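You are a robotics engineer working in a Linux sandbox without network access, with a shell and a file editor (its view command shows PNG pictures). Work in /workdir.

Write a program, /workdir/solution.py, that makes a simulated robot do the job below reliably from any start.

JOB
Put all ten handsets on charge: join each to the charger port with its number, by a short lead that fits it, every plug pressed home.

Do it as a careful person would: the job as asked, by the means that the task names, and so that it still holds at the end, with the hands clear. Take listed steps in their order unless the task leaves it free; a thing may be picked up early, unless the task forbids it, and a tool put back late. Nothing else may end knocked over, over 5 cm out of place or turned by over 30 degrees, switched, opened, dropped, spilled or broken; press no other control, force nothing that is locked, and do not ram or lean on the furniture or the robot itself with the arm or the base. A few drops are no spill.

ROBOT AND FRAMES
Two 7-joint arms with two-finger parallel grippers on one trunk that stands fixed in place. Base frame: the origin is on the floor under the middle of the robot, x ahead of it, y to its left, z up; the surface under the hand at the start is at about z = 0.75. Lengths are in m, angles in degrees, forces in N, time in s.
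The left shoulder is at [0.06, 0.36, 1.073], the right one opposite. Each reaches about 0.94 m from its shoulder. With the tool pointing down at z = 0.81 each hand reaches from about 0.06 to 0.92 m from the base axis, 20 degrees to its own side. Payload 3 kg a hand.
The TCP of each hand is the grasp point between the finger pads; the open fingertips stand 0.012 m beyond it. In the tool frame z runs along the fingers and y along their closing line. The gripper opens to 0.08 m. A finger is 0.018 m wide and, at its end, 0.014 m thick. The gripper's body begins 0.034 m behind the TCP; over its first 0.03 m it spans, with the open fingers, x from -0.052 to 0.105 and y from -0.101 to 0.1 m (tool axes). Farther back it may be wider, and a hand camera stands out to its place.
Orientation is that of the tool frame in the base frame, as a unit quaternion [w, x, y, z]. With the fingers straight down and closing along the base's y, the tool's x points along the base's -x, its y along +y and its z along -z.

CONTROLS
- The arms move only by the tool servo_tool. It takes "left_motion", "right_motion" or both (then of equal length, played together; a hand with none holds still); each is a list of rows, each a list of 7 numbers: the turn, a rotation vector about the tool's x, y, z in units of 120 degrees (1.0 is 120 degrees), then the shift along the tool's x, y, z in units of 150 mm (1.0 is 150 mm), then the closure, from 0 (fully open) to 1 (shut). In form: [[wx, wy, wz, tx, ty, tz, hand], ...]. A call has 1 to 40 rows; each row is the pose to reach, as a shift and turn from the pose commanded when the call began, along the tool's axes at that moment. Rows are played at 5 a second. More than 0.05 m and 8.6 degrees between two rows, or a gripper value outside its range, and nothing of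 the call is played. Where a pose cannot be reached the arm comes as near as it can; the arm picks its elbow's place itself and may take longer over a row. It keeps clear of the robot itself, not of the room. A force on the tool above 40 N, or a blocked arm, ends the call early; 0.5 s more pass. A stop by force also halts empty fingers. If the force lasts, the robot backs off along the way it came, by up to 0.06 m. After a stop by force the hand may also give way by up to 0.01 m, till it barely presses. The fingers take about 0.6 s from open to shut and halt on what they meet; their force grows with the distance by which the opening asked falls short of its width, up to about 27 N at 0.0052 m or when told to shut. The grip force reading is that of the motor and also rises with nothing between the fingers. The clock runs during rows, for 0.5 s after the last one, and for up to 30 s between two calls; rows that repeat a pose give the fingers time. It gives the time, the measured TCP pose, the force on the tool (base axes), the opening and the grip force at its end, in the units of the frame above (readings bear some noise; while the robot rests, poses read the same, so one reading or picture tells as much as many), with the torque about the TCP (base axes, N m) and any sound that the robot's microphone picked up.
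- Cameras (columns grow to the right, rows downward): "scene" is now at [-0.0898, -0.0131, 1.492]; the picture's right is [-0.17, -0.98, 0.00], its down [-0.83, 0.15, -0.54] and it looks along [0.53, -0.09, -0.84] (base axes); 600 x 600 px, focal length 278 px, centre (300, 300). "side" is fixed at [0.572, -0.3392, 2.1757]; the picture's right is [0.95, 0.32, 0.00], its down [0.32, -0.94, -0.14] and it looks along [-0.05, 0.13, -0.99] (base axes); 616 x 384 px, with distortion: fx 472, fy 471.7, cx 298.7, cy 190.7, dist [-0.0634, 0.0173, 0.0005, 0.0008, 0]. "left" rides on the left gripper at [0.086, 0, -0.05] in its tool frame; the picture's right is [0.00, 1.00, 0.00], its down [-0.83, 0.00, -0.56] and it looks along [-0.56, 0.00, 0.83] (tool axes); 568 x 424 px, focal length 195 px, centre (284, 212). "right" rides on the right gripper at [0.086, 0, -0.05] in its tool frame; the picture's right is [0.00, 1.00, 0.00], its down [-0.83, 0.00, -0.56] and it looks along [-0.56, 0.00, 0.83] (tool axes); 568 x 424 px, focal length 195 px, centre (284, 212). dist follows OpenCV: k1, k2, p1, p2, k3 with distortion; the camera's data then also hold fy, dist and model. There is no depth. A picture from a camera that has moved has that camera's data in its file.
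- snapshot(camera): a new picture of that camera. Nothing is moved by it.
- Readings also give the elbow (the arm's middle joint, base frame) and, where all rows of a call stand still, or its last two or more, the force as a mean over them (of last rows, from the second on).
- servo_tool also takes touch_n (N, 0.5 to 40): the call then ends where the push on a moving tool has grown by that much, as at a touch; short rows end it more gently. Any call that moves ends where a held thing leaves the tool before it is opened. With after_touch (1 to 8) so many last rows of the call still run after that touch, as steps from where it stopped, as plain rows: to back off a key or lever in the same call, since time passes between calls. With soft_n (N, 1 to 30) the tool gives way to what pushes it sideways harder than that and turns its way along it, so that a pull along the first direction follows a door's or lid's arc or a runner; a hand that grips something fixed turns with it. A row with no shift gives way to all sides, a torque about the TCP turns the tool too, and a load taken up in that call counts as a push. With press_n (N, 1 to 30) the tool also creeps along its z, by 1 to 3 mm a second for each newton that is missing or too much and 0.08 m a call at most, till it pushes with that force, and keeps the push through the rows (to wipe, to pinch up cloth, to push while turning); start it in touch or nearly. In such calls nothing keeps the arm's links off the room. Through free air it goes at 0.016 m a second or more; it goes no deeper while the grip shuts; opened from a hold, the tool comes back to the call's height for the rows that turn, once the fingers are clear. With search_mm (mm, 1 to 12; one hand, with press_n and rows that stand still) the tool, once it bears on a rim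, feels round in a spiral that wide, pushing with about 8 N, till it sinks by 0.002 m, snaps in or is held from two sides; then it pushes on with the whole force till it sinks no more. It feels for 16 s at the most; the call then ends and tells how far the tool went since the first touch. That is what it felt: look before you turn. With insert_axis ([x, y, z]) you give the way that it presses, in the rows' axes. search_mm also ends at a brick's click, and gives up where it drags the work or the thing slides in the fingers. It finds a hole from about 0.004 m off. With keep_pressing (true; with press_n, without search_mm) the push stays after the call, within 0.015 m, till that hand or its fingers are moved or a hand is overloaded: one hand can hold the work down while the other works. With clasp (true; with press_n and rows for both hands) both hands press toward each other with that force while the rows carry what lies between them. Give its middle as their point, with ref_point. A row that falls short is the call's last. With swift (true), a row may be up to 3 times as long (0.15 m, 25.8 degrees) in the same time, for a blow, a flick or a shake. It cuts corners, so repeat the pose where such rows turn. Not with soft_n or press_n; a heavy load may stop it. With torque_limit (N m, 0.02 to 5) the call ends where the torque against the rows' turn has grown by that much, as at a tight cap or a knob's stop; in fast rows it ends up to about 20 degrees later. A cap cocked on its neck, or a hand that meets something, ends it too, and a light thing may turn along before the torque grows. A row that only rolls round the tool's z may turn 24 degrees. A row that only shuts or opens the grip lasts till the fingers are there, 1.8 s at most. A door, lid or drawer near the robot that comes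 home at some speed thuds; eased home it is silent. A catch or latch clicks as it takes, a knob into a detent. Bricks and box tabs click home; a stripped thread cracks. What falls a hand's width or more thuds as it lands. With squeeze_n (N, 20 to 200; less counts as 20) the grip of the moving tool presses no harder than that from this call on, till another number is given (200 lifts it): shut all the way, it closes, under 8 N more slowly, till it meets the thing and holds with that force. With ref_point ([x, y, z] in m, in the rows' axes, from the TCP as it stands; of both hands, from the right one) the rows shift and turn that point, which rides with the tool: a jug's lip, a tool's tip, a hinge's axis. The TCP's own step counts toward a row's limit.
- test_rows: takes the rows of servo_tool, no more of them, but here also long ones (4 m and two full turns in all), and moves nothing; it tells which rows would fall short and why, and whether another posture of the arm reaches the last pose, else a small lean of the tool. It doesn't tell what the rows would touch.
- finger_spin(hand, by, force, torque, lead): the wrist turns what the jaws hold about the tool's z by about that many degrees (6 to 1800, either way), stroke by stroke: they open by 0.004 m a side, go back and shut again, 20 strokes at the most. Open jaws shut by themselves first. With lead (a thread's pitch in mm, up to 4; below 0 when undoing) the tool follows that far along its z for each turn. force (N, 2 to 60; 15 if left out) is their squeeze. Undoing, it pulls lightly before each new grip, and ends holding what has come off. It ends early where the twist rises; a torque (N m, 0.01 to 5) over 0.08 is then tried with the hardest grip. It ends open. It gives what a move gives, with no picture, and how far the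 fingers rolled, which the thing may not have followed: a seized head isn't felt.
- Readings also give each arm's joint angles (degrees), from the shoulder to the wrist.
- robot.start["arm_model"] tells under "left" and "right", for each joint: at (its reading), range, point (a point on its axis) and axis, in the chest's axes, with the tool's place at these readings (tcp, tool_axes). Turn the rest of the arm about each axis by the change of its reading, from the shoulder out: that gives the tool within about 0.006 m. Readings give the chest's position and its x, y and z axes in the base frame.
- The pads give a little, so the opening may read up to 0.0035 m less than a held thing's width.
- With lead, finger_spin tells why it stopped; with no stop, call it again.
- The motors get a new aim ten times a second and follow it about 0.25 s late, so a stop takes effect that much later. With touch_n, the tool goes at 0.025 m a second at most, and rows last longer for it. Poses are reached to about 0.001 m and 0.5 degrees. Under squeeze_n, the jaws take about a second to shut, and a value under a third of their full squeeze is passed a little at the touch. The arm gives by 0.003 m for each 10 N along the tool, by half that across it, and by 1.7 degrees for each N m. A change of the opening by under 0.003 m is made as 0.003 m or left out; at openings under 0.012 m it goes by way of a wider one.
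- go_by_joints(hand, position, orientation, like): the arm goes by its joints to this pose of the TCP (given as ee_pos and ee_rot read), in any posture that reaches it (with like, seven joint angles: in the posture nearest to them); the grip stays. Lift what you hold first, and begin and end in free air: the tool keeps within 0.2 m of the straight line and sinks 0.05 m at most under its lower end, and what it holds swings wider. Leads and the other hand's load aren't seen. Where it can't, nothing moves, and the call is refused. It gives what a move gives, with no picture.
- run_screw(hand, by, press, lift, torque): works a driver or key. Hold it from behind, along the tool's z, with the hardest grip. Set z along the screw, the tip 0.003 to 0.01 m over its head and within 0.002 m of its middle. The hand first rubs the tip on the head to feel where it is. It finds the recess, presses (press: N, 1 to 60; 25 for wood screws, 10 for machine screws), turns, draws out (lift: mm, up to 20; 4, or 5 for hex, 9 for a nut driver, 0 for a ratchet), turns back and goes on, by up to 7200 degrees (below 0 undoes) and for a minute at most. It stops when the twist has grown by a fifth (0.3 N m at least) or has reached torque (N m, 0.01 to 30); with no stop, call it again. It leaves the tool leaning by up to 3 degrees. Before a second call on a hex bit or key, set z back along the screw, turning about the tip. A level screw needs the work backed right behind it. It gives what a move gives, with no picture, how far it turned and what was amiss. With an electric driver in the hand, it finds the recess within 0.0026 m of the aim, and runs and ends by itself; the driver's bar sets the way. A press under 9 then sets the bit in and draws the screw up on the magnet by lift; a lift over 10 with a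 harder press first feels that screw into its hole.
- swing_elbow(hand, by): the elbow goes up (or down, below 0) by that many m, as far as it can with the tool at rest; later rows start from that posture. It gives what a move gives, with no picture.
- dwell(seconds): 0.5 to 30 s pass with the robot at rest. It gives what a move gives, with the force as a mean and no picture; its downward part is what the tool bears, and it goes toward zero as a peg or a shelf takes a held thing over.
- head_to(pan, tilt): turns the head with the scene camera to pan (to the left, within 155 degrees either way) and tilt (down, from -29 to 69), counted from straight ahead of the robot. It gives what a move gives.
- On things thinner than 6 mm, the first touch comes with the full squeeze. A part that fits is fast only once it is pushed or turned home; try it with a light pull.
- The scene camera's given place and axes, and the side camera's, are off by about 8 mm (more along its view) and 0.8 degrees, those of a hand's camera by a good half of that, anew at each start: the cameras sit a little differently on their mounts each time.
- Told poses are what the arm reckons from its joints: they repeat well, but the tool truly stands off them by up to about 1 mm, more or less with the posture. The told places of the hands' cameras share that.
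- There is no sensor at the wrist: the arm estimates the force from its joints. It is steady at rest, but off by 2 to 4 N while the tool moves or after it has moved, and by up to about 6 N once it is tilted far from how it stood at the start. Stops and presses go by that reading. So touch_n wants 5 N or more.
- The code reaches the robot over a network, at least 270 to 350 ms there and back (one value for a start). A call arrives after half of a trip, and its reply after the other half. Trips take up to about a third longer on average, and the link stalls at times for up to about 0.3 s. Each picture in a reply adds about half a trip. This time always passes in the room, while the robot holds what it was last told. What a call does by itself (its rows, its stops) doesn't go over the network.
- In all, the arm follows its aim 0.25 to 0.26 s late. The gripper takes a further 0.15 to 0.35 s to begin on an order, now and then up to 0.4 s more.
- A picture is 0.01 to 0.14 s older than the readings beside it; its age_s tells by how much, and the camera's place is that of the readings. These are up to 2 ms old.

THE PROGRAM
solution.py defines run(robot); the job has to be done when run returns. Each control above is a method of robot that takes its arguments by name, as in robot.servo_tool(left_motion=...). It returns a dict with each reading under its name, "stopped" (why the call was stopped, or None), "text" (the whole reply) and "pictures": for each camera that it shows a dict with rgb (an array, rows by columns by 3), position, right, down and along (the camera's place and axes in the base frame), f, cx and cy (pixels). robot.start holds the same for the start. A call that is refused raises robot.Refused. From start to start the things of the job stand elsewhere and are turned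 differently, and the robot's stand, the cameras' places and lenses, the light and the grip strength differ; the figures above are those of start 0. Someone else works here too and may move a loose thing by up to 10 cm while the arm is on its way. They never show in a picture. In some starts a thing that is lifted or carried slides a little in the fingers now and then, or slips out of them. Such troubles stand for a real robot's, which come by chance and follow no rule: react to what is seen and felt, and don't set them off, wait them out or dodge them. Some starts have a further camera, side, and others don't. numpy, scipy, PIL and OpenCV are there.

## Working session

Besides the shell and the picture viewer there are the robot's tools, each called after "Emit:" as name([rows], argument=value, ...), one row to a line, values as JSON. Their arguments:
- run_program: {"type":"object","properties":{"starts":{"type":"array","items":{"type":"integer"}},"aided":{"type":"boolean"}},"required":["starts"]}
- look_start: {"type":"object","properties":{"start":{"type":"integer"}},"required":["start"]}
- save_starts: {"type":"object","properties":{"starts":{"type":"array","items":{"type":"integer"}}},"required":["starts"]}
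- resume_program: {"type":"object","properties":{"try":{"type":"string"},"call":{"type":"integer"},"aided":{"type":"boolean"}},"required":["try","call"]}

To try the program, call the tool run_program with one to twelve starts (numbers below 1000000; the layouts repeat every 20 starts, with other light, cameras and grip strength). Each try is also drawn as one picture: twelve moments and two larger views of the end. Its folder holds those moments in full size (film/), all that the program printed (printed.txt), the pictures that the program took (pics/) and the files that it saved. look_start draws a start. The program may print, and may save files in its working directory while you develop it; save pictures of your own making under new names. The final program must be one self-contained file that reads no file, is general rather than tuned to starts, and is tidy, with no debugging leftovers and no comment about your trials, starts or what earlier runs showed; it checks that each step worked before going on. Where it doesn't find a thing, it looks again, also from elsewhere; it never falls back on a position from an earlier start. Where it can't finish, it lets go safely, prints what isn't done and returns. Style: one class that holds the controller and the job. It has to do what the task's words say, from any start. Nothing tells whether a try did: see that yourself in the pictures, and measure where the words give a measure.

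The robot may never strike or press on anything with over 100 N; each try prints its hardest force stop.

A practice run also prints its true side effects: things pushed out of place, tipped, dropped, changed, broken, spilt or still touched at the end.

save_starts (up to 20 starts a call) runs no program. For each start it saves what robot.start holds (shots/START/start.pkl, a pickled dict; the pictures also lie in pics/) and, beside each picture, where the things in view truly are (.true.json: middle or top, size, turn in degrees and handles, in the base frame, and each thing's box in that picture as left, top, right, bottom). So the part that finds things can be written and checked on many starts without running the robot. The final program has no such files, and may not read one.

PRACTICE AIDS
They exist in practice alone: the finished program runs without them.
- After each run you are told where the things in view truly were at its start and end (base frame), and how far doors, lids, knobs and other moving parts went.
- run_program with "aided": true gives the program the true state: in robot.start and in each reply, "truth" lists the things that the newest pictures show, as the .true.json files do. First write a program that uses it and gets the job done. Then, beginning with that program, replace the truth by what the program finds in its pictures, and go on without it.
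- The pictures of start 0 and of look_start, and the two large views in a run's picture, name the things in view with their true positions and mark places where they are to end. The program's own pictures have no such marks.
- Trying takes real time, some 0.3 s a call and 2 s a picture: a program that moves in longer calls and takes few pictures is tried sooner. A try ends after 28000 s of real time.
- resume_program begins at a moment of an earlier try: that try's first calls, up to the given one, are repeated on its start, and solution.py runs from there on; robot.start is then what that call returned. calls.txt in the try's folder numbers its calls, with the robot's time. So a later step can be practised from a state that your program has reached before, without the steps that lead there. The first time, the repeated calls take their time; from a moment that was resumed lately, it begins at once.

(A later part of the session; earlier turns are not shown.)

```bash
cd /workdir; cat src/b_vision.py
```

```text
# ---------------------------------------------------------------- vision

def project(view, points):
    q = (np.asarray(points) - view.p) @ view.R
    return q[..., :2] / np.maximum(q[..., 2:], 1e-3) * view.f + view.c


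def remounted(view, mount):
    """The view as it truly is, given its camera's shift and turn from the told place."""
    p, R = view.told
    return Thing(**{**vars(view), 'p': p + R @ mount[:3], 'R': R @ Rotation.from_rotvec(mount[3:]).as_matrix()})


def sample(image, pixels, border=0):
    flat = np.asarray(pixels, np.float32).reshape(-1, 2)
    padded = np.resize(flat, (-(-len(flat) // 1024), 1024, 2))
    values = cv2.remap(image, padded, None, cv2.INTER_LINEAR, borderValue=(border,) * 4)
    return values.reshape(-1, *image.shape[2:])[:len(flat)].reshape(pixels.shape[:-1] + image.shape[2:])


def find_pads(rgb):
    """Pixel centres of the two dark finger pads against a plain ground, or None."""
    grey = cv2.GaussianBlur(rgb.astype(np.float32).mean(2), (0, 0), 0.7)
    top, blobs, square = 245, [], np.ones((5, 5))
    for left, right in ((120, 250), (318, 448)):
        window = grey[top:372, left:right]
        smooth = cv2.blur(window, (15, 15))
        core = np.unravel_index(smooth.argmin(), smooth.shape)
        dark = window < 0.6 * smooth[core] + 0.4 * np.median(window)
        labels = cv2.connectedComponents(cv2.morphologyEx(dark.astype(np.uint8), cv2.MORPH_OPEN, square))[1]
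        blob = cv2.morphologyEx((labels == labels[core]).astype(np.uint8), cv2.MORPH_CLOSE, square)
        rows, columns = np.nonzero(blob)
        blobs.append((columns.mean() + left, rows.mean() + top, len(rows)))
    (u0, v0, n0), (u1, v1, n1) = blobs
    sound = abs(v0 - v1) < 6 and abs(n0 - n1) < 0.15 * n0 and 0.033 < n0 / (u1 - u0) ** 2 < 0.056
    return np.array([[u0, v0], [u1, v1]]) if sound else None


def plan_view(view, low, high, z, step):
    """The picture laid flat on the plane at height z: rows run along x, columns along y."""
    xs, ys = np.arange(low[0], high[0], step), np.arange(low[1], high[1], step)
    points = grid(xs, ys, [z]).reshape(len(xs), len(ys), 3)
    pixels = project(view, points).astype(np.float32)
    rgb = cv2.remap(view.rgb, pixels, None, cv2.INTER_CUBIC)
    seen = cv2.remap(view.clear, pixels, None, cv2.INTER_NEAREST) > 0
    return Thing(rgb=rgb, seen=seen, points=points, low=np.array(low[:2], float), step=step, eye=view.p)


def at(plan, image, points, border=0):
    return sample(image, ((points[..., :2] - plan.low) / plan.step)[..., ::-1], border)


def mark_leads(plan):
    """Give the plan its marks: how white, how black and how unlike the table each point is."""
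    rgb = plan.rgb.copy()
    rgb[~plan.seen] = np.median(rgb[plan.seen], 0)
    scale = plan.step / 0.002
    ground = cv2.medianBlur(cv2.resize(rgb, None, fx=scale, fy=scale, interpolation=cv2.INTER_AREA), 29)
    ground = np.log(cv2.resize(ground.astype(np.float32), rgb.shape[1::-1]) + 8)
    change = np.log(cv2.GaussianBlur(rgb.astype(np.float32), (0, 0), 0.6) + 8) - ground
    bluer = change[..., 2] - change[..., :2].mean(2)
    black = np.clip((np.clip(bluer, 0, 0.3) * 0.8 - change.mean(2) - 0.3) / 0.45, 0, 1)
    light = np.clip((change[..., 2] + 0.2) / 0.2, 0, 1)
    reach = np.ones((round(0.025 / plan.step) | 1,) * 2)
    peak = cv2.dilate(cv2.GaussianBlur(bluer * light * plan.seen, (0, 0), 0.0012 / plan.step), reach)
    neutral = np.clip((bluer / np.clip(cv2.blur(peak, reach.shape), 0.09, 0.3) - 0.25) / 0.5, 0, 1)
    white = neutral * light
    plan.marks = np.dstack([white, black, np.maximum(neutral, black)]) * plan.seen[..., None].astype(np.float32)


def plug_pattern(kind, on_edge, colour):
    """Sample points (along, across; from the middle of the body) and their weight for each mark. Seen aslant, a
    plug shows its sides: so also how far each point then moves outward, and how high over the middle it lies."""
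    length, width, thick, tip, tip_width, tip_thick = np.array(PLUGS[kind]) * 1000
    if on_edge:
        width, thick, tip_width, tip_thick = thick, width, tip_thick, tip_width
    end, half, tip_half, own = length / 2, width / 2, tip_width / 2, COLOURS.index(colour)

    def band(u0, u1, v0, v1, mark, weight, spread, lift=(0, 0)):
        us = np.linspace(u0, u1, max(2, round((u1 - u0) / 3.5) + 1))
        vs = np.linspace(v0, v1, max(2, round((v1 - v0) / 2.5) + 1))
        points = grid(us, np.r_[-vs, vs])
        weights = np.tile(np.eye(3)[mark] * weight / len(points), (len(points), 1))
        return points / 1000, weights, np.sign(points) * spread / 2000, np.ones_like(points) * lift / 2000

    parts = [band(1 - end, end - 1, 0.5, half - 0.7, own, 0.35, (0, 0), (thick, thick)),
             band(1 - end, end - 1, half - 2, half - 0.7, own, 0.3, (0, thick), (thick, 0)),
             band(0.7 - end, 2.5 - end, 0.5, half - 0.7, own, 0.08, (thick, 0)),
             band(-end - 22, -end - 1, 0.1, 0.7, own, 0.15, (0, 0)),
             band(end + 1, end + tip - 0.7, 0.1, max(tip_half - 1, 0.3), 2, 0.12, (tip_thick, 0)),
             band(-end, end, half + 0.7, half + 3, own, -0.6, (0, thick)),
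             band(-end - 6, -end - 0.7, 3.5, max(half, 5), own, -0.3, (thick, 0)),
             band(-end - 22, -end - 8, 4.5, 7, own, -0.1, (0, 0)),
             band(end + tip + 0.7, end + tip + 4, 0.1, half, own, -0.25, (tip_thick, 0)),
             band(end + 0.7, end + tip, tip_half + 1.5, half + 2, own, -0.1, (thick, tip_thick))]
    return [np.vstack(column) for column in zip(*parts)]


def placed(poses, offsets):
    """Where points given along and across a thing lie, for each of its poses (x, y, heading in degrees)."""
    c, s = np.cos(np.radians(poses[:, 2:])), np.sin(np.radians(poses[:, 2:]))
    u, v = offsets[..., 0], offsets[..., 1]
    return np.stack([poses[:, :1] + c * u - s * v, poses[:, 1:2] + s * u + c * v], -1)


def shapes_of(colours, wide=True):
    return [(kind, on_edge, colour) for colour in colours for kind in [colour] + ['wide'] * wide
            for on_edge in (False, True)]


def find_plugs(plan, shapes, least=0.5):
    """The plugs of these shapes (kind, on edge, colour) in a marked plan, best match first."""
    found = []
    stride, size = round(0.003 / plan.step), round(0.005 / plan.step) | 1
    for kind, on_edge, colour in shapes:
        offsets, weights, spread, lift = plug_pattern(kind, on_edge, colour)
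        height = PLUGS[kind][1 if on_edge else 2] / 2

        def rate(poses):
            slant = (poses[:, :2] - plan.eye[:2]) / (plan.eye[2] - TABLE)
            own_slant = placed(np.c_[0 * slant, -poses[:, 2]], slant[:, None])
            points = placed(poses, offsets + spread * np.abs(own_slant) + lift * own_slant)
            points = points + slant[:, None] * (height + TABLE - plan.points[0, 0, 2])
            return at(plan, plan.marks, points).reshape(len(poses), -1) @ weights.ravel()

        solid = cv2.blur(plan.marks[..., COLOURS.index(colour)], (size, size))[::stride, ::stride]
        seeds = plan.points[::stride, ::stride][solid > 0.55][:1500, :2]
        if not len(seeds):
            continue
        poses = [np.c_[seeds, np.full(len(seeds), yaw)] for yaw in range(0, 360, 15)]
        poses, scores = np.vstack(poses), np.concatenate([rate(p) for p in poses])
        for _ in range(16):
            if not len(poses) or scores.max() < least - 0.15:
                break
            pose = poses[scores.argmax()]
            far = np.linalg.norm(poses[:, :2] - pose[:2], axis=1) > 0.008
            poses, scores = poses[far], scores[far]
            trials = [pose, pose + [0, 0, 180]]
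            for reach in (1.5, 1.5, 0.7, 0.3):
                moves = grid(*[np.arange(-2, 3)] * 3) * [0.001, 0.001, 3] * reach
                trials = [(t + moves)[rate(t + moves).argmax()] for t in trials]
            results = rate(np.array(trials))
            x, y, yaw = trials[results.argmax()]
            middle = np.array([x, y, TABLE + height])
            found.append(Thing(kind=kind, on_edge=on_edge, colour=colour, score=results.max(), yaw=yaw % 360,
                               middle=middle, face=middle + heading(yaw) * PLUGS[kind][0] / 2, plan=plan))
    kept = []
    for plug in sorted(found, key=lambda p: -p.score):
        if plug.score > least and all(np.linalg.norm(plug.middle - k.middle) > 0.011 for k in kept):
            plug.cable = follow_cable(plan, plug)
            kept.append(plug)
    return kept


def follow_cable(plan, plug):
    """Poses (x, y, heading) every CABLE_STEP along the cable from a plug's rear, as far as it can be followed."""
    mark = np.ascontiguousarray(plan.marks[..., COLOURS.index(plug.colour)])
    ahead = np.arange(1, 7) * 0.002
    line, flanks = grid(ahead, [0]), grid(ahead, [-0.005, 0.005])
    rear = plug.middle - heading(plug.yaw) * (PLUGS[plug.kind][0] / 2 + 0.004)
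    pose, path, misses = np.array([*rear[:2], plug.yaw + 180]), [], 0
    bends = np.arange(-30, 31, 5)
    while len(path) < 45 and misses < 3:
        poses = pose + np.outer(bends, [0, 0, 1])
        scores = at(plan, mark, placed(poses, line)).mean(1) - 0.5 * at(plan, mark, placed(poses, flanks)).mean(1)
        best = (scores - 0.004 * np.abs(bends)).argmax()
        pose = poses[best] + heading(poses[best, 2]) * CABLE_STEP
        misses = misses + 1 if scores[best] < 0.22 else 0
        path.append(pose)
    return np.reshape(path[:len(path) - misses], (-1, 3))


def bend_of(plug):
    """1 where the kink half way along a plug's cable turns left, as one follows it from the plug; else -1."""
    headings = np.r_[plug.yaw + 180, plug.cable[:34, 2]]
    return 1 if headings[-1] > headings[int(0.55 * (len(headings) - 1))] else -1


def clutter(plan, grip):
    """How much lies under the open fingers at a grip, or between them beside what they are to take."""
    p, R = grip.pose
    across = np.arange(0.0005, grip.opening / 2 + 0.018, 0.001)
    offsets = grid(np.arange(-0.011, 0.0115, 0.001), np.r_[-across[::-1], across], [0.008])
    own = (abs(offsets[:, 1]) < grip.opening / 2 + 0.001) & (abs(offsets @ R.T @ grip.across) < grip.half + 0.005)
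    marks = (at(plan, plan.marks, p + offsets @ R.T)[:, 2] * ~own).reshape(23, -1)
    return 14 * max(0, cv2.blur(marks, (4, 4)).max() - 0.4) + np.clip(marks - 0.3, 0, 1).sum() / 31


def table_likeness(plan):
    """1 where the plan is about as light and as yellow as the table, 0 where it is far darker or greyer."""
    log = np.log(cv2.GaussianBlur(plan.rgb.astype(np.float32), (0, 0), 1.0) + 8)
    light, yellow = log.mean(2), log[..., :2].mean(2) - log[..., 2]
    ahead = plan.seen & (np.abs(plan.points[..., :2] - [0.48, -0.1]) < [0.2, 0.35]).all(2)
    table = ahead & (light > np.median(light[ahead]))
    return np.minimum(np.clip((light - np.median(light[table]) + 0.8) / 0.35, 0, 1),
                      np.clip((yellow - np.median(yellow[table]) + 0.18) / 0.1, 0, 1))


def find_charger(view):
    """Rough (x, y, heading in degrees) of the middle of the row of ports: a dark bar on the light table."""
    plan = plan_view(view, (0.1, -0.7), (0.9, 0.5), (TABLE + PORT_Z) / 2, 0.002)
    light = table_likeness(plan)
    end = PITCH * (COUNT - 1) / 2 + 0.025
    along, deep = np.linspace(-end + 0.01, end - 0.01, 16), [-0.02, -0.008, 0.004]
    pairs = [(grid([-0.045, -0.034], along), grid([-0.022, 0.008], along))]
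    pairs += [(grid(deep, [s * (end + 0.006), s * (end + 0.03)]), grid(deep, [s * (end - 0.006), s * (end - 0.03)]))
              for s in (-1, 1)]

    def rate(poses):
        steps = np.array([at(plan, light, placed(poses, outer)).mean(1) - at(plan, light, placed(poses, inner)).mean(1)
                          for outer, inner in pairs])
        return steps.min(0) + 0.5 * steps.mean(0)

    poses = grid(np.arange(0.3, 0.7, 0.006), np.arange(-0.35, 0.15, 0.008), np.arange(-12, 13, 3))
    poses = poses[rate(poses).argmax()] + grid(*[np.arange(-4, 5)] * 3) * [0.0015, 0.002, 0.5]
    scores = rate(poses)
    return poses[scores.argmax()] if scores.max() > 0.7 else None


def hole_plan(view, low, high, z, kind):
    """A plan whose score tells how much darker a hole of this kind would be there than each of its four sides."""
    plan = plan_view(view, low, high, z, 0.0004)
    light = np.log(plan.rgb.max(2).astype(np.float32) + 12)
    half_x, half_y = np.array(HOLES[kind]) / 2
    x, y = np.meshgrid(*[np.arange(-24, 25) * plan.step] * 2, indexing='ij')

    def mean(area):
        return cv2.filter2D(light, -1, area.astype(np.float32) / area.sum())

    sides = [mean((s * u > a) & (s * u < a + 0.0016) & (np.abs(v) < b))
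             for u, v, a, b in ((x, y, half_x, 0.7 * half_y), (y, x, half_y, 0.8 * half_x)) for s in (-1, 1)]
    inside = mean((np.abs(x) < half_x - 0.0004) & (np.abs(y) < half_y - 0.0005))
    score = 0.6 * np.min(sides, 0) + 0.4 * np.mean(sides, 0) - inside
    plan.score = cv2.GaussianBlur(score, (0, 0), 1.5) * plan.seen
    return plan


def best_hole(plan, point, reach):
    """The best scoring point of a hole plan within reach of point, and its score (0 on the window's border)."""
    offsets = grid(*[np.linspace(-reach, reach, 41)] * 2)
    scores = at(plan, plan.score, point[:2] + offsets)
    offset = offsets[scores.argmax()]
    return np.r_[point[:2] + offset, plan.points[0, 0, 2]], scores.max() * (np.abs(offset).max() < reach)


def port_row():
    return np.c_[np.zeros(COUNT), PITCH * ((COUNT - 1) / 2 - np.arange(COUNT))]


def find_ports(view, rough):
    """Sightings (index, point) of the charger's ports near a rough (x, y, heading)."""
    plan = hole_plan(view, rough[:2] - [0.08, 0.22], rough[:2] + [0.08, 0.22], PORT_Z, 'wide')
    blurred = cv2.GaussianBlur(np.clip(plan.score, 0, 0.3), (0, 0), 2)
    poses = rough + grid(np.arange(-0.012, 0.0125, 0.001), np.arange(-0.018, 0.0185, 0.001), np.arange(-5, 5.1, 0.25))
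    rows = placed(poses, port_row())
    row = rows[at(plan, blurred, rows).sum(1).argmax()]
    holes = [best_hole(plan, point, 0.003) for point in row]
    return [(i, point) for i, (point, score) in enumerate(holes) if score > 0.08]
```

```bash
cd /workdir; cat src/e_job.py src/z_run.py
```

```text
    # ------------------------------------------------------------ finding and taking plugs

    def plugs_in(self, view, low, high, shapes):
        """The plugs that a view shows on the bench between two corners (u, v)."""
        corners = np.array([self.place(u, v, 0) for u in (low[0], high[0]) for v in (low[1], high[1])])
        plan = plan_view(view, corners.min(0), corners.max(0), TABLE + 0.004, 0.001)
        points = self.local(plan.points.reshape(-1, 3))
        bench = (points[:, 0] > FRONT) & (points[:, 0] < BACK - 0.006) & (points[:, 1] > RIGHT + 0.006) & (points[:, 1] < LEFT)
        bench &= ~hidden(self.local(view.p), points, np.vstack([STATION, STANDING_PLUGS]))
        plan.seen &= bench.reshape(plan.seen.shape)
        if plan.seen.mean() < 0.05:
            return []
        mark_leads(plan)
        return [plug for plug in find_plugs(plan, shapes) if plug.score > (0.66 if plug.on_edge else 0.6)]

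    def scan(self, zone, search=0):
        """Look at a zone of the bench; each further search looks from somewhere else."""
        hand, (u, v, z), lean, low, high = ZONES[zone]
        eye = self.place(u + (0, 0.03, -0.02)[search], v + (0, -0.06, 0.06)[search], z)
        self.opening[hand] = PINCH
        self.travel(hand, self.within_reach(hand, camera_pose(eye, 180, lean)))
        self.loose[zone] = self.plugs_in(self.look(hand), low, high, shapes_of(COLOURS))
        self.changed.discard(zone)
        return self.loose[zone]

    def disturb(self, point):
        """Note that leads near this point may have been moved."""
        spot = self.local(point)[:2]
        self.changed |= {zone for zone, (*_, low, high) in ZONES.items()
                         if (spot > np.array(low) - 0.06).all() and (spot < np.array(high) + 0.06).all()}

    def look_closely(self, hand, plug, grip):
        """Bring the hand over a grip and find its plug anew from there, if that shows from there."""
        self.tried.append((plug.middle, None))
        self.opening[hand] = PINCH
        self.travel(hand, raised(grip.pose, 0.075))
        view, spot = self.look(hand), self.local(plug.middle)[:2]
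        plugs = self.plugs_in(view, spot - 0.16, spot + 0.16, shapes_of([plug.colour]))
        plugs = [p for p in plugs if np.linalg.norm(p.middle - plug.middle) < 0.015]
        ends = plug.middle + np.outer([-0.03, 0.025], heading(plug.yaw))
        if not plugs and sample(view.clear, project(view, ends)).all():
            raise Setback('the plug is not where it was seen')
        return plugs[0] if plugs else plug

    def strain(self, hand, pose):
        """0 for a pose that the arm takes with ease, more near a joint's end, infinite out of reach."""
        found = posture(self.arms[hand], pose)
        if found is None or gap(self.local(found[1][3:6]), WALLS) < 0.075:
            return np.inf
        q, limits = found[0], self.arms[hand].limits
        spare = np.minimum(q - limits[:, 0], limits[:, 1] - q) - [0, 0, 0, 5, 0, 0, 0]
        spare = min(spare.min(), q[3] - 22)
        return np.inf if spare < 3 else max(0, 12 - spare) / 10

    def crowding(self, pose, opening=PINCH):
        """0 where a hand has room, more near the station or a finished lead, infinite where it would strike."""
        p, R = pose
        body, fingers = (self.local(p + points @ R.T) for points in (HAND_POINTS, finger_points(opening)))
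        fixed = np.vstack([STATION, WALLS])
        room = gap(body, fixed)
        if body[:, 2].min() < TABLE + 0.01 or room < 0.005 or gap(fingers, fixed) < 0.003:
            return np.inf
        done = [slot for slot in self.slots if slot.ends_in]
        plugs = [[[-0.01, slot.v - 0.006, 0], [0.01, slot.v + 0.006, 0.82]] for slot in done]
        plugs += [[[0.068, slot.v - 0.006, 0], [0.086, slot.v + 0.006, slot.socket[2] + 0.035]] for slot in done]
        loops = [[[-0.012, slot.v - 0.03, 0], [0.09, slot.v + 0.03, 0.98]] for slot in done if slot.ends_in == 2]
        if gap(body, np.reshape(plugs, (-1, 2, 3))) < 0.003:
            return np.inf
        return max(0, 0.018 - room) / 0.006 + max(0, 0.025 - gap(body, np.reshape(loops, (-1, 2, 3)))) / 0.02

    def trouble(self, hand, pose, top, opening=PINCH):
        """How awkward it is to bring a hand straight down to pose from the height top; infinite where it can't."""
        cost = self.crowding(pose, opening)
        return cost + (cost < np.inf and max(self.strain(hand, at_height(pose, z)) for z in (pose[0][2], 0.87, top)))

    def misgiving(self, plug, grip):
        """The cost of what lies under the fingers, and of having tried this grip before."""
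        p, R = grip.pose
        return clutter(plug.plan, grip) + 3 * sum(np.linalg.norm(p - pose[0]) < 0.008 and angle_between(R, pose[1]) < 7
                                                  for _, pose in self.tried if pose)

    def plan_pick(self, hand, plug, top):
        """The cost of the grip that a plug can be passed on from (the front of its body, camera ahead), and that grip."""
        options = []
        for skew in (0, -12, 12, -24, 24):
            grip = pinch_at(plug.face + heading(plug.yaw + skew) * GRIP_AHEAD, plug.yaw, PLUGS[plug.kind][1] / 2, skew=skew)
            options.append((abs(skew) / 12 + self.misgiving(plug, grip) + self.trouble(hand, grip.pose, top), grip))
        return min(options, key=lambda option: option[0])

    def plan_pinch(self, hands, plug, near=None):
        """The cheapest of all grips on a plug or its cable: (cost, hand, grip). Only upright fingers hold a cable."""
        skews = [0, -20, 20, -40, 40]
        options = [(3 * (plug.kind != 'wide') + (skew / 28) ** 2 + abs(lean) / 25,
                    pinch_at(plug.middle, plug.yaw, PLUGS[plug.kind][1] / 2, side, skew, lean))
                   for side, skew, lean in grid([0, 180], skews + [-52, 52, -62, 62], [0, -12, 10, 18, -28])]
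        options += [(3 + 0.05 * i + (skew / 28) ** 2 + abs(lean) / 5,
                     pinch_at(np.r_[plug.cable[i, :2], 0], plug.cable[i, 2] + 180, 0.0035, side, skew, lean))
                    for i in range(3, len(plug.cable) - 2, 2)
                    for side, skew, lean in grid([0, 180], skews + [-55, 55, -69, 69], [0, -10, 10])]
        if near:
            options = [(cost + angle_between(near.pose[1], grip.pose[1]) / 45, grip) for cost, grip in options]
        best = np.inf, None, None
        for cost, grip in sorted(options, key=lambda option: option[0]):
            if cost >= best[0]:
                break
            cost += self.misgiving(plug, grip)
            for hand in hands:
                # Each wrist lays a lead down best with its camera toward its own side.
                total = cost + 0.3 * (SIDE[hand] * self.local(grip.pose[0])[1] < 0) + ((hand == 'left') != (grip.side > 0))
                if total < best[0]:
                    total += self.trouble(hand, grip.pose, CARRY, grip.opening)
                    best = min(best, (total, hand, grip), key=lambda option: option[0])
        return best

    def pinch(self, hand, plug, grip):
        """Lower the hand to a grip on the bench, and shut it."""
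        pose = grip.pose
        self.tried[-1] = plug.middle, pose
        self.opening[hand] = grip.opening
        self.move({hand: route(self.arms[hand], self.pose(hand), [], raised(pose, 0.075)) + [(*raised(pose, 0.02), 0.025)]})
        self.move({hand: [(*raised(pose, 0.003), 0.004), (*pose, 0.002)]}, touch_n=14)
        if np.linalg.norm(self.pose(hand)[0] - pose[0]) > 0.004:
            raise Setback('the fingers did not get down to the bench')
        if self.grip(hand, 0) < 0.0004:
            raise Setback('the fingers shut on nothing')

    def pick(self, hand, plug, top):
        """Take a plug by the front of its body, ready to be passed on."""
        kind, bend = plug.kind, bend_of(plug)
        plug = self.look_closely(hand, plug, self.plan_pick(hand, plug, top)[1])
        cost, grip = self.plan_pick(hand, plug, top)
        if cost > 9:
            raise Setback('the plug cannot be reached as it lies')
        self.pinch(hand, plug, grip)
        (p, R), width = self.pose(hand), self.width(hand)
        height = PLUGS[kind][2 if by_edges(kind, width) else 1]
        face = np.array([R[:, 0] @ (plug.face - p), 0, p[2] - TABLE - height / 2])
        self.held[hand] = Thing(kind=kind, face=face, along=X, width=width, bend=bend)
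        if not holds(kind, width) or kind == 'wide' and width < PLUGS[kind][1] - 0.002:
            raise Setback('the plug does not lie squarely in the fingers')

    def check_hold(self, hand):
        if abs(self.width(hand) - self.held[hand].width) > 0.0015:
            raise Setback('the plug has slipped')

    # ------------------------------------------------------------ carrying leads

    def drawing_way(self, hand, length, slope):
        """The way that draws a lead out from among others, as far as the arm can follow it: away from the station's
        side, forward, and along its front. Lifted on the spot, a lead takes along those that lie across it."""
        p, R = self.pose(hand)
        u, v, z = self.local(p)
        lane = np.sign(v) * np.clip(abs(v), 0.31, 0.38)
        corners = [(u, lane), (STRIP, lane)] if u > 0.03 or u > -0.06 and abs(v) > 0.22 else [(STRIP, 0.8 * v)]
        corners = np.array([(u, v), *corners, (STRIP, -np.sign(v))])
        gone = np.r_[0, np.cumsum(np.linalg.norm(np.diff(corners, axis=0), axis=1))]
        poses = [(self.place(*(np.interp(s, gone, column) for column in corners.T), min(z + 0.035 + slope * s, CARRY)), R)
                 for s in np.arange(0, length, 0.03)]
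        return [(*poses[0], 0.015), *takewhile(lambda pose: self.strain(hand, pose) < 0.8, poses[1:])]

    def carry_to_front(self, hand, pose):
        """Lift a lead and bring it round the station to a pose in front of it."""
        way = self.drawing_way(hand, 0.28, 0.9)
        u, v, _ = self.local(way[-1][0])
        start, via = at_height(way[-1], CARRY), []
        if u > -0.06:
            aside = max(np.sign(v) * max(abs(v), 0.29), RIGHT + 0.14)
            start, via = (self.place(min(u, BACK - 0.14), aside, CARRY), start[1]), [self.place(STRIP, aside, CARRY)]
        way += [(*at_height(way[-1], max(way[-1][0][2], 0.99)), 0.035), (*start, 0.035)]
        self.move({hand: way + route(self.arms[hand], start, via, pose, 0.035)})
        self.raise_elbow(hand)

    def plan_laying(self, hand, lead, grip):
        """Where a hand begins and ends laying a lead along the charger, with the held end clear of other leads."""
        others = [p for plugs in self.loose.values() for p in plugs if np.linalg.norm(p.middle - lead.middle) > 0.015]
        lying = np.vstack([[[9, 9]]] + [np.vstack([p.face[:2], p.middle[:2], p.cable[:, :2]]) for p in others])
        options = []
        for y, yaw, lean in grid(np.arange(-0.12, 0.13, 0.04), [265, 245, 290], sorted({0, grip.lean})):
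            point = self.place(-0.125, 0, 0) * X + Y * y
            cost = abs(yaw - 265) / 50 + max(0, 0.07 - np.linalg.norm(lying - point[:2], axis=1).min()) / 0.01
            options.append((cost + y + abs(lean - grip.lean) / 30, point, self.yaw + yaw, lean))
        best = np.inf, None, None
        for cost, point, yaw, lean in sorted(options, key=lambda option: option[0]):
            if cost >= best[0]:
                break
            end = raised(pinch_pose(point, yaw + grip.side, lean), 0.002 + 0.02 * abs(np.radians(lean - grip.lean)))
            top = self.place(-0.1, self.local(point)[1] + 0.2, CARRY - 0.03)
            start = min(((top, tool(yaw + grip.side + turn, lean)) for turn in (0, -25, 25)), key=lambda pose: self.strain(hand, pose))
            cost += self.trouble('right', pinch_pose(point + heading(yaw) * 0.02, yaw, 0), CARRY)
            best = min(best, (cost + self.trouble(hand, end, 0.9) + self.strain(hand, start), start, end), key=lambda option: option[0])
        if best[1] is None:
            raise Setback('there is no place to lay the lead')
        return best[1:]

    def fetch(self, plug):
        """Bring a lead by a plug to the front of the station and lay it down along the charger, that plug foremost.
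        A lead that can only be had by its cable is just drawn some way along the bench."""
        cost, hand, grip = self.plan_pinch(HANDS, plug)
        seen = self.look_closely(hand, plug, grip)
        new_cost, _, new_grip = self.plan_pinch([hand], seen, grip)
        if new_cost < cost + 3 or np.linalg.norm(seen.middle - plug.middle) > 0.004:
            plug, grip = seen, new_grip
        if grip is None:
            raise Setback('the lead cannot be reached as it lies')
        self.pinch(hand, plug, grip)
        if self.width(hand) < 0.0045:
            self.move({hand: self.drawing_way(hand, 0.19, 0)}, strict=False)
        else:
            start, end = self.plan_laying(hand, plug, grip)
            self.carry_to_front(hand, start)
            self.move({hand: route(self.arms[hand], start, [], raised(end, 0.02), 0.03)})
            with suppress(Setback):     # the lead may meet the bench early
                self.move({hand: [(*end, 0.005)]}, touch_n=14)
        self.grip(hand, self.width(hand) + 0.013)
        point = self.pose(hand)[0]
        self.disturb(point)
        self.scan(min(ZONES, key=lambda zone: np.linalg.norm(self.local(point) - ZONES[zone][1])))

    def take_lead(self, colour):
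        """End with the wide plug of a lead of this colour in the right hand."""
        for _ in range(8):
            plug = self.choose_plug(colour)
            self.disturb(plug.middle)
            if plug.kind == 'wide' and not plug.on_edge and self.plan_pick('right', plug, CARRY)[0] < 3:
                return self.pick('right', plug, CARRY)
            self.fetch(plug)
        raise Setback('no lead could be laid ready')

    def choose_plug(self, colour):
        """A plug of this colour that a hand can get at, from a fresh look. Leads before the charger come first,
        then those on its right, then those on its left, each from the front to the back."""
        def rank(plug):
            u, v, _ = self.local(plug.middle)
            misses = sum(np.linalg.norm(plug.middle - middle) < 0.015 for middle, _ in self.tried)
            unready = plug.kind != 'wide' or plug.on_edge
            place = u - 0.4 + 0.2 * unready if u < 0 and -0.15 < v < 0.2 else u + 0.4 * (v > 0) + 0.8 * unready
            return place + 0.3 * max(0, misses - 1)

        for search in range(3):
            for _ in range(len(ZONES) + 1):
                seen = [(rank(plug), zone, plug) for zone, plugs in self.loose.items() for plug in plugs
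                        if plug.colour == colour]
                seen += [(-1 if zone == 'front' else ZONES[zone][3][0] + 0.4 * ('left' in zone), zone, None)
                         for zone in self.changed if zone == 'front' or zone not in self.loose]
                for _, zone, plug in sorted(seen, key=lambda entry: entry[0]):
                    if zone in self.changed:
                        self.scan(zone, search)
                        break
                    if self.plan_pinch(HANDS, plug)[0] < 15 + 5 * search:
                        return plug
                else:
                    break
            self.loose, self.changed = {}, set(ZONES)
        raise Setback(f'no loose {colour} lead was found')

    # ------------------------------------------------------------ plugging in

    def plan_meeting(self, giver, options):
        """The giver's pose for the cheapest of the options (cost, place, heading and downward slope of its plug)."""
        held, taker, best = self.held[giver], OTHER[giver], (np.inf, None)
        for cost, point, yaw, slope in sorted(options, key=lambda option: option[0]):
            if cost >= best[0]:
                break
            R = tool(yaw, slope)
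            pose = point - R @ held.face, R
            approach = taking_way(pose, held)
            for hand, near in ((taker, approach[-1][:2]), (taker, approach[0]), (giver, pose)):
                cost += self.crowding(near) + 3 * self.strain(hand, near) if cost < best[0] else 0
            best = min(best, (cost, pose), key=lambda option: option[0])
        if best[1] is None:
            raise Setback('the hands have no room to meet')
        return best[1]

    def hand_over(self, giver):
        """Pass the plug to the other hand, whose fingers then lie along it."""
        taker, held = OTHER[giver], self.held[giver]
        self.check_hold(giver)
        waiting, *approach, last = taking_way(self.pose(giver), held)
        self.opening[taker] = PINCH
        self.swing_to(taker, self.within_reach(taker, at_height(waiting, max(waiting[0][2], HIGH))))
        self.move({taker: [waiting, *approach]})
        self.move({taker: [last]}, touch_n=10)
        self.check_hold(giver)
        width = self.grip(taker, 0)
        if not holds(held.kind, width) or held.kind == 'wide' and by_edges('wide', width):
            raise Setback('the plug was not taken over')
        (p, R), (q, S) = self.pose(giver), self.pose(taker)
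        self.held[taker] = Thing(kind=held.kind, face=S.T @ (p + R @ held.face - q) * [1, 0, 1],
                                 along=unit(S.T @ R[:, 0] * [1, 0, 1]), width=width)
        self.held[giver], self.tried = None, []
        self.grip(giver, PINCH)
        away = p + R @ [0.025, 0, -0.06], R
        self.move({giver: [(p + R @ [0.015, 0, -0.01], R, 0.015), away, raised(away, 0.08)]}, strict=False)
        self.check_hold(taker)
        self.park(giver)

    def upright(self, hand, face, yaw):
        """The pose that holds the plug tip down, with its face at this point and the camera toward yaw."""
        held = self.held[hand]
        R = tool(self.yaw + yaw, np.degrees(np.arctan2(held.along[0], held.along[2])))
        return face - R @ held.face, R

    def press(self, hand, **how):
        """Press the held plug straight down."""
        self.call('servo_tool', **{hand + '_motion': [self.row(hand, *self.pose(hand))] * 10},
                  insert_axis=(-self.pose(hand)[1][2]).tolist(), **how)

    def press_home(self, hand, hole, yaw):
        """Feel the held plug into the hole under it and press it till it snaps. It may sit twisted in the fingers."""
        tip, snaps = PLUGS[self.held[hand].kind][3], self.snaps
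        for twist in (0, 10, -10):
            self.check_hold(hand)
            seated = self.upright(hand, hole, yaw + twist)
            self.move({hand: [(*raised(seated, tip + 0.004), 0.006)]})
            self.press(hand, press_n=16, search_mm=5)
            if self.snaps == snaps and self.pose(hand)[0][2] < seated[0][2] + tip - 0.001:
                self.press(hand, press_n=24, soft_n=5)
            if self.snaps > snaps:
                return
            self.move({hand: [(*at_height(self.pose(hand), seated[0][2] + tip + 0.012), 0.005)]})
        raise Setback('the plug did not go home')

    def let_go(self, hand, back):
        """Open the fingers round a seated plug, draw them back from its cable by so much, and lift them away."""
        self.held[hand] = None
        self.grip(hand, 0.026)
        p, R = self.pose(hand)
        p = p - R[:, 0] * back
        self.move({hand: [(p - R[:, 2] * 0.003, R, 0.01), (p - R[:, 2] * 0.04, R, 0.012), (p - R[:, 2] * 0.14, R, 0.03)]})

    def seat_wide(self, slot, u=-0.09):
        """Let the left hand trail its lead along the bench, from u, and press the wide plug into the port."""
        start = self.upright('left', self.place(u, slot.v + 0.16, 1.03), 180)
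        self.move({'left': route(self.arms['left'], self.pose('left'), [], start, 0.03)})
        self.raise_elbow('left')
        self.move({'left': [(*self.upright('left', self.place(-0.04, slot.v + 0.01, 0.82), 180), 0.025),
                            (*self.upright('left', slot.port + Z * 0.02, 180), 0.015)]})
        self.press_home('left', slot.port, 180)
        slot.ends_in, slot.wide_grip = 1, (self.pose('left'), self.held['left'])
        self.let_go('left', 0)

    def plug_in_wide(self, slot):
        self.take_lead(slot.colour)
        options = [(abs(u + 0.1) / 0.03 + abs(y) / 0.05, self.place(u, 0, CARRY - 0.03) * [1, 0, 1] + Y * y, 270, 45)
                   for u, y in grid([-0.125, -0.1, -0.075], [-0.06, -0.03, 0, 0.03])]
        self.carry_to_front('right', self.plan_meeting('right', options))
        self.hand_over('right')
        self.seat_wide(slot)

    def lay_anew(self, slot, u):
        """Pull the wide plug out again and put it back, so that the lead's free end comes to lie elsewhere."""
        pose, held = slot.wide_grip
        self.opening['left'] = 0.026
        self.travel('left', (pose[0] - pose[1][:, 2] * 0.12, pose[1]))
        self.move({'left': [(pose[0] - pose[1][:, 2] * 0.045, pose[1], 0.025), (*raised(pose, 0.002), 0.005)]}, touch_n=14)
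        held.width = self.grip('left', 0)
        if not holds('wide', held.width) or by_edges('wide', held.width):
            slot.ends_in = int(held.width > 0.0004)
            self.let_go('left', 0)
            raise Setback('the wide plug was not caught')
        slot.ends_in, self.held['left'], self.tried = 0, held, []
        pose = self.pose('left')
        self.move({'left': [(*raised(pose, 0.02), 0.004), (pose[0] + self.place(-0.07, 0.02, 0.08) - self.origin, pose[1], 0.02),
                            (*self.upright('left', self.place(-0.08, slot.v + 0.08, CARRY), 180), 0.03)]})
        self.seat_wide(slot, u)

    def find_free_end(self, slot):
        """The small plug of the lead in this slot's port, where it lies ready to be picked up; else None."""
        for u, v in ((-0.12, 0.1), (-0.12, -0.03), (-0.1, 0.2)):
            self.travel('left', self.within_reach('left', camera_pose(self.place(u, slot.v + v, 1.03), 180, -20)))
            plugs = self.plugs_in(self.look('left'), (FRONT, slot.v - 0.25), (0.05, slot.v + 0.3),
                                  shapes_of([slot.colour], wide=False))
            known = [plug for plugs in self.loose.values() for plug in plugs]
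            plugs = [p for p in plugs if all(np.linalg.norm(p.middle - k.middle) > 0.006 for k in known)
                     and (p.face - slot.port) @ heading(p.yaw) > 0 and np.linalg.norm(p.face - slot.port) < 0.27]
            if plugs:
                misses = sum(np.linalg.norm(plugs[0].middle - middle) < 0.015 for middle, _ in self.tried)
                return plugs[0] if self.plan_pick('left', plugs[0], 0.9)[0] + 3 * misses < 6 else None
        return None

    def meetings_near(self, slot):
        """Where a lead that is held by its port may change hands, with slack and its cable in line."""
        options = []
        for u, v, z, yaw, slope in grid([-0.12, -0.09, -0.06], [0.07, 0.1], [0.88, 0.91, 0.94], [90, 105, 120, 135], [45, 60]):
            span = np.linalg.norm([u, v, z - PORT_Z - 0.032] - tool(yaw, slope)[:, 0] * 0.032)
            askew = abs(np.degrees(np.arctan2(v, u)) - yaw)
            if span < 0.185:
                options.append((span / 0.03 + askew / 40 + slope / 30, self.place(u, slot.v + v, z), self.yaw + yaw, slope))
        return options

    def plug_in_small(self, slot):
        plug = self.find_free_end(slot)
        for u in (-0.115, -0.065):
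            if plug is None:
                self.lay_anew(slot, u)
                plug = self.find_free_end(slot)
        if plug is None:
            raise Setback('the free end does not come to lie within reach')
        self.pick('left', plug, 0.9)
        start = raised(self.pose('left'), 0.04)
        meeting = self.plan_meeting('left', self.meetings_near(slot))
        self.move({'left': [(*start, 0.015)] + route(self.arms['left'], start, [], meeting, 0.03)})
        self.hand_over('left')
        yaw = 270 if slot.colour == 'white' and by_edges('white', self.held['right'].width) else 180
        over = self.upright('right', self.place(-0.02, slot.v + 0.03, 0.945), max(yaw, 240))
        end = self.upright('right', np.r_[slot.socket[:2], 0.935], yaw)
        arm = self.arms['right']
        self.move({'right': route(arm, self.pose('right'), [], over, 0.03) + route(arm, over, [], end, 0.03)})
        self.press_home('right', slot.socket, yaw)
        slot.ends_in = 2
        self.let_go('right', 0.016)

    # ------------------------------------------------------------ the job

    def set_down(self, hand, slot):
        """Lay what the hand holds on the bench in front of the charger."""
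        held, arm = self.held[hand], self.arms[hand]
        point, yaw = ((self.place(-0.125, slot.v + 0.15, TABLE + 0.012), 110) if slot.ends_in
                      else (self.place(STRIP, 0.04, TABLE + 0.012), 250))
        passed_on = held and held.along[2] > 0.5
        end = (self.upright(hand, point, 250 if slot.ends_in else 180) if passed_on
               else raised(pinch_pose(point, self.yaw + yaw, 0), 0.004))
        top = raised(end, 0.05) if slot.ends_in else (self.place(-0.1, 0.24, CARRY - 0.03), end[1])
        if passed_on or slot.ends_in:
            start = raised(self.pose(hand), 0.03)
            u, v, z = self.local(start[0])
            via = [self.place(-0.07, v + 0.04, max(z, 0.9))] if u > -0.04 else []
            self.move({hand: [(*start, 0.01)] + route(arm, start, via, top, 0.025)}, strict=False)
        else:
            self.carry_to_front(hand, top)
        self.move({hand: [(*raised(end, 0.02), 0.03)]}, strict=False)
        self.move({hand: [(*end, 0.005)]}, touch_n=10)

    def recover(self, slot):
        """After a setback: put down what is held, and take both hands out of the way."""
        for hand in sorted(HANDS, key=lambda hand: self.held[hand] is not None):
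            with suppress(Setback):
                if self.opening[hand] == 0 and self.width(hand) > 0.001 and self.pose(hand)[0][2] > TABLE + 0.03:
                    if self.held[hand] or not self.held[OTHER[hand]]:
                        self.set_down(hand, slot)
            self.held[hand] = None
            with suppress(Setback):
                self.grip(hand, 0.026)
                p, R = self.pose(hand)
                if p[2] < 1.3:
                    self.move({hand: [(p - R[:, 2] * 0.09, R, 0.02)]}, strict=False)
            with suppress(Setback):
                self.park(hand)
        self.changed = set(ZONES)

    def order(self):
        """From the right, but each handset after the lower ones near it: its plug would be in the hand's way."""
        waiting, order = self.slots[::-1], []
        while waiting:
            order.append(next(slot for slot in waiting if not any(
                abs(other.number - slot.number) <= 2 and other.socket[2] < slot.socket[2] - 0.01 for other in waiting)))
            waiting = [slot for slot in waiting if slot is not order[-1]]
        return order

    def connect(self, slot):
        for _ in range(6):
            try:
                if slot.ends_in == 0:
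                    self.plug_in_wide(slot)
                if slot.ends_in == 1:
                    self.plug_in_small(slot)
                return
            except Setback as setback:
                print(f'handset {slot.number}: {setback}')
                self.recover(slot)

    def work(self):
        for _ in range(3):
            try:
                self.survey()
                break
            except Setback as setback:
                print(f'survey: {setback}')
        for _ in range(2):
            for slot in self.order():
                if slot.ends_in < 2:
                    self.connect(slot)
        for hand in HANDS:
            with suppress(Setback):
                self.park(hand)
        done = [slot.number for slot in self.slots if slot.ends_in == 2]
        missing = [number for number in range(1, COUNT + 1) if number not in done]
        print(f'Not on charge: handsets {missing}.' if missing else 'All handsets are on charge.')


def run(robot):
    ChargingJob(robot).work()
```

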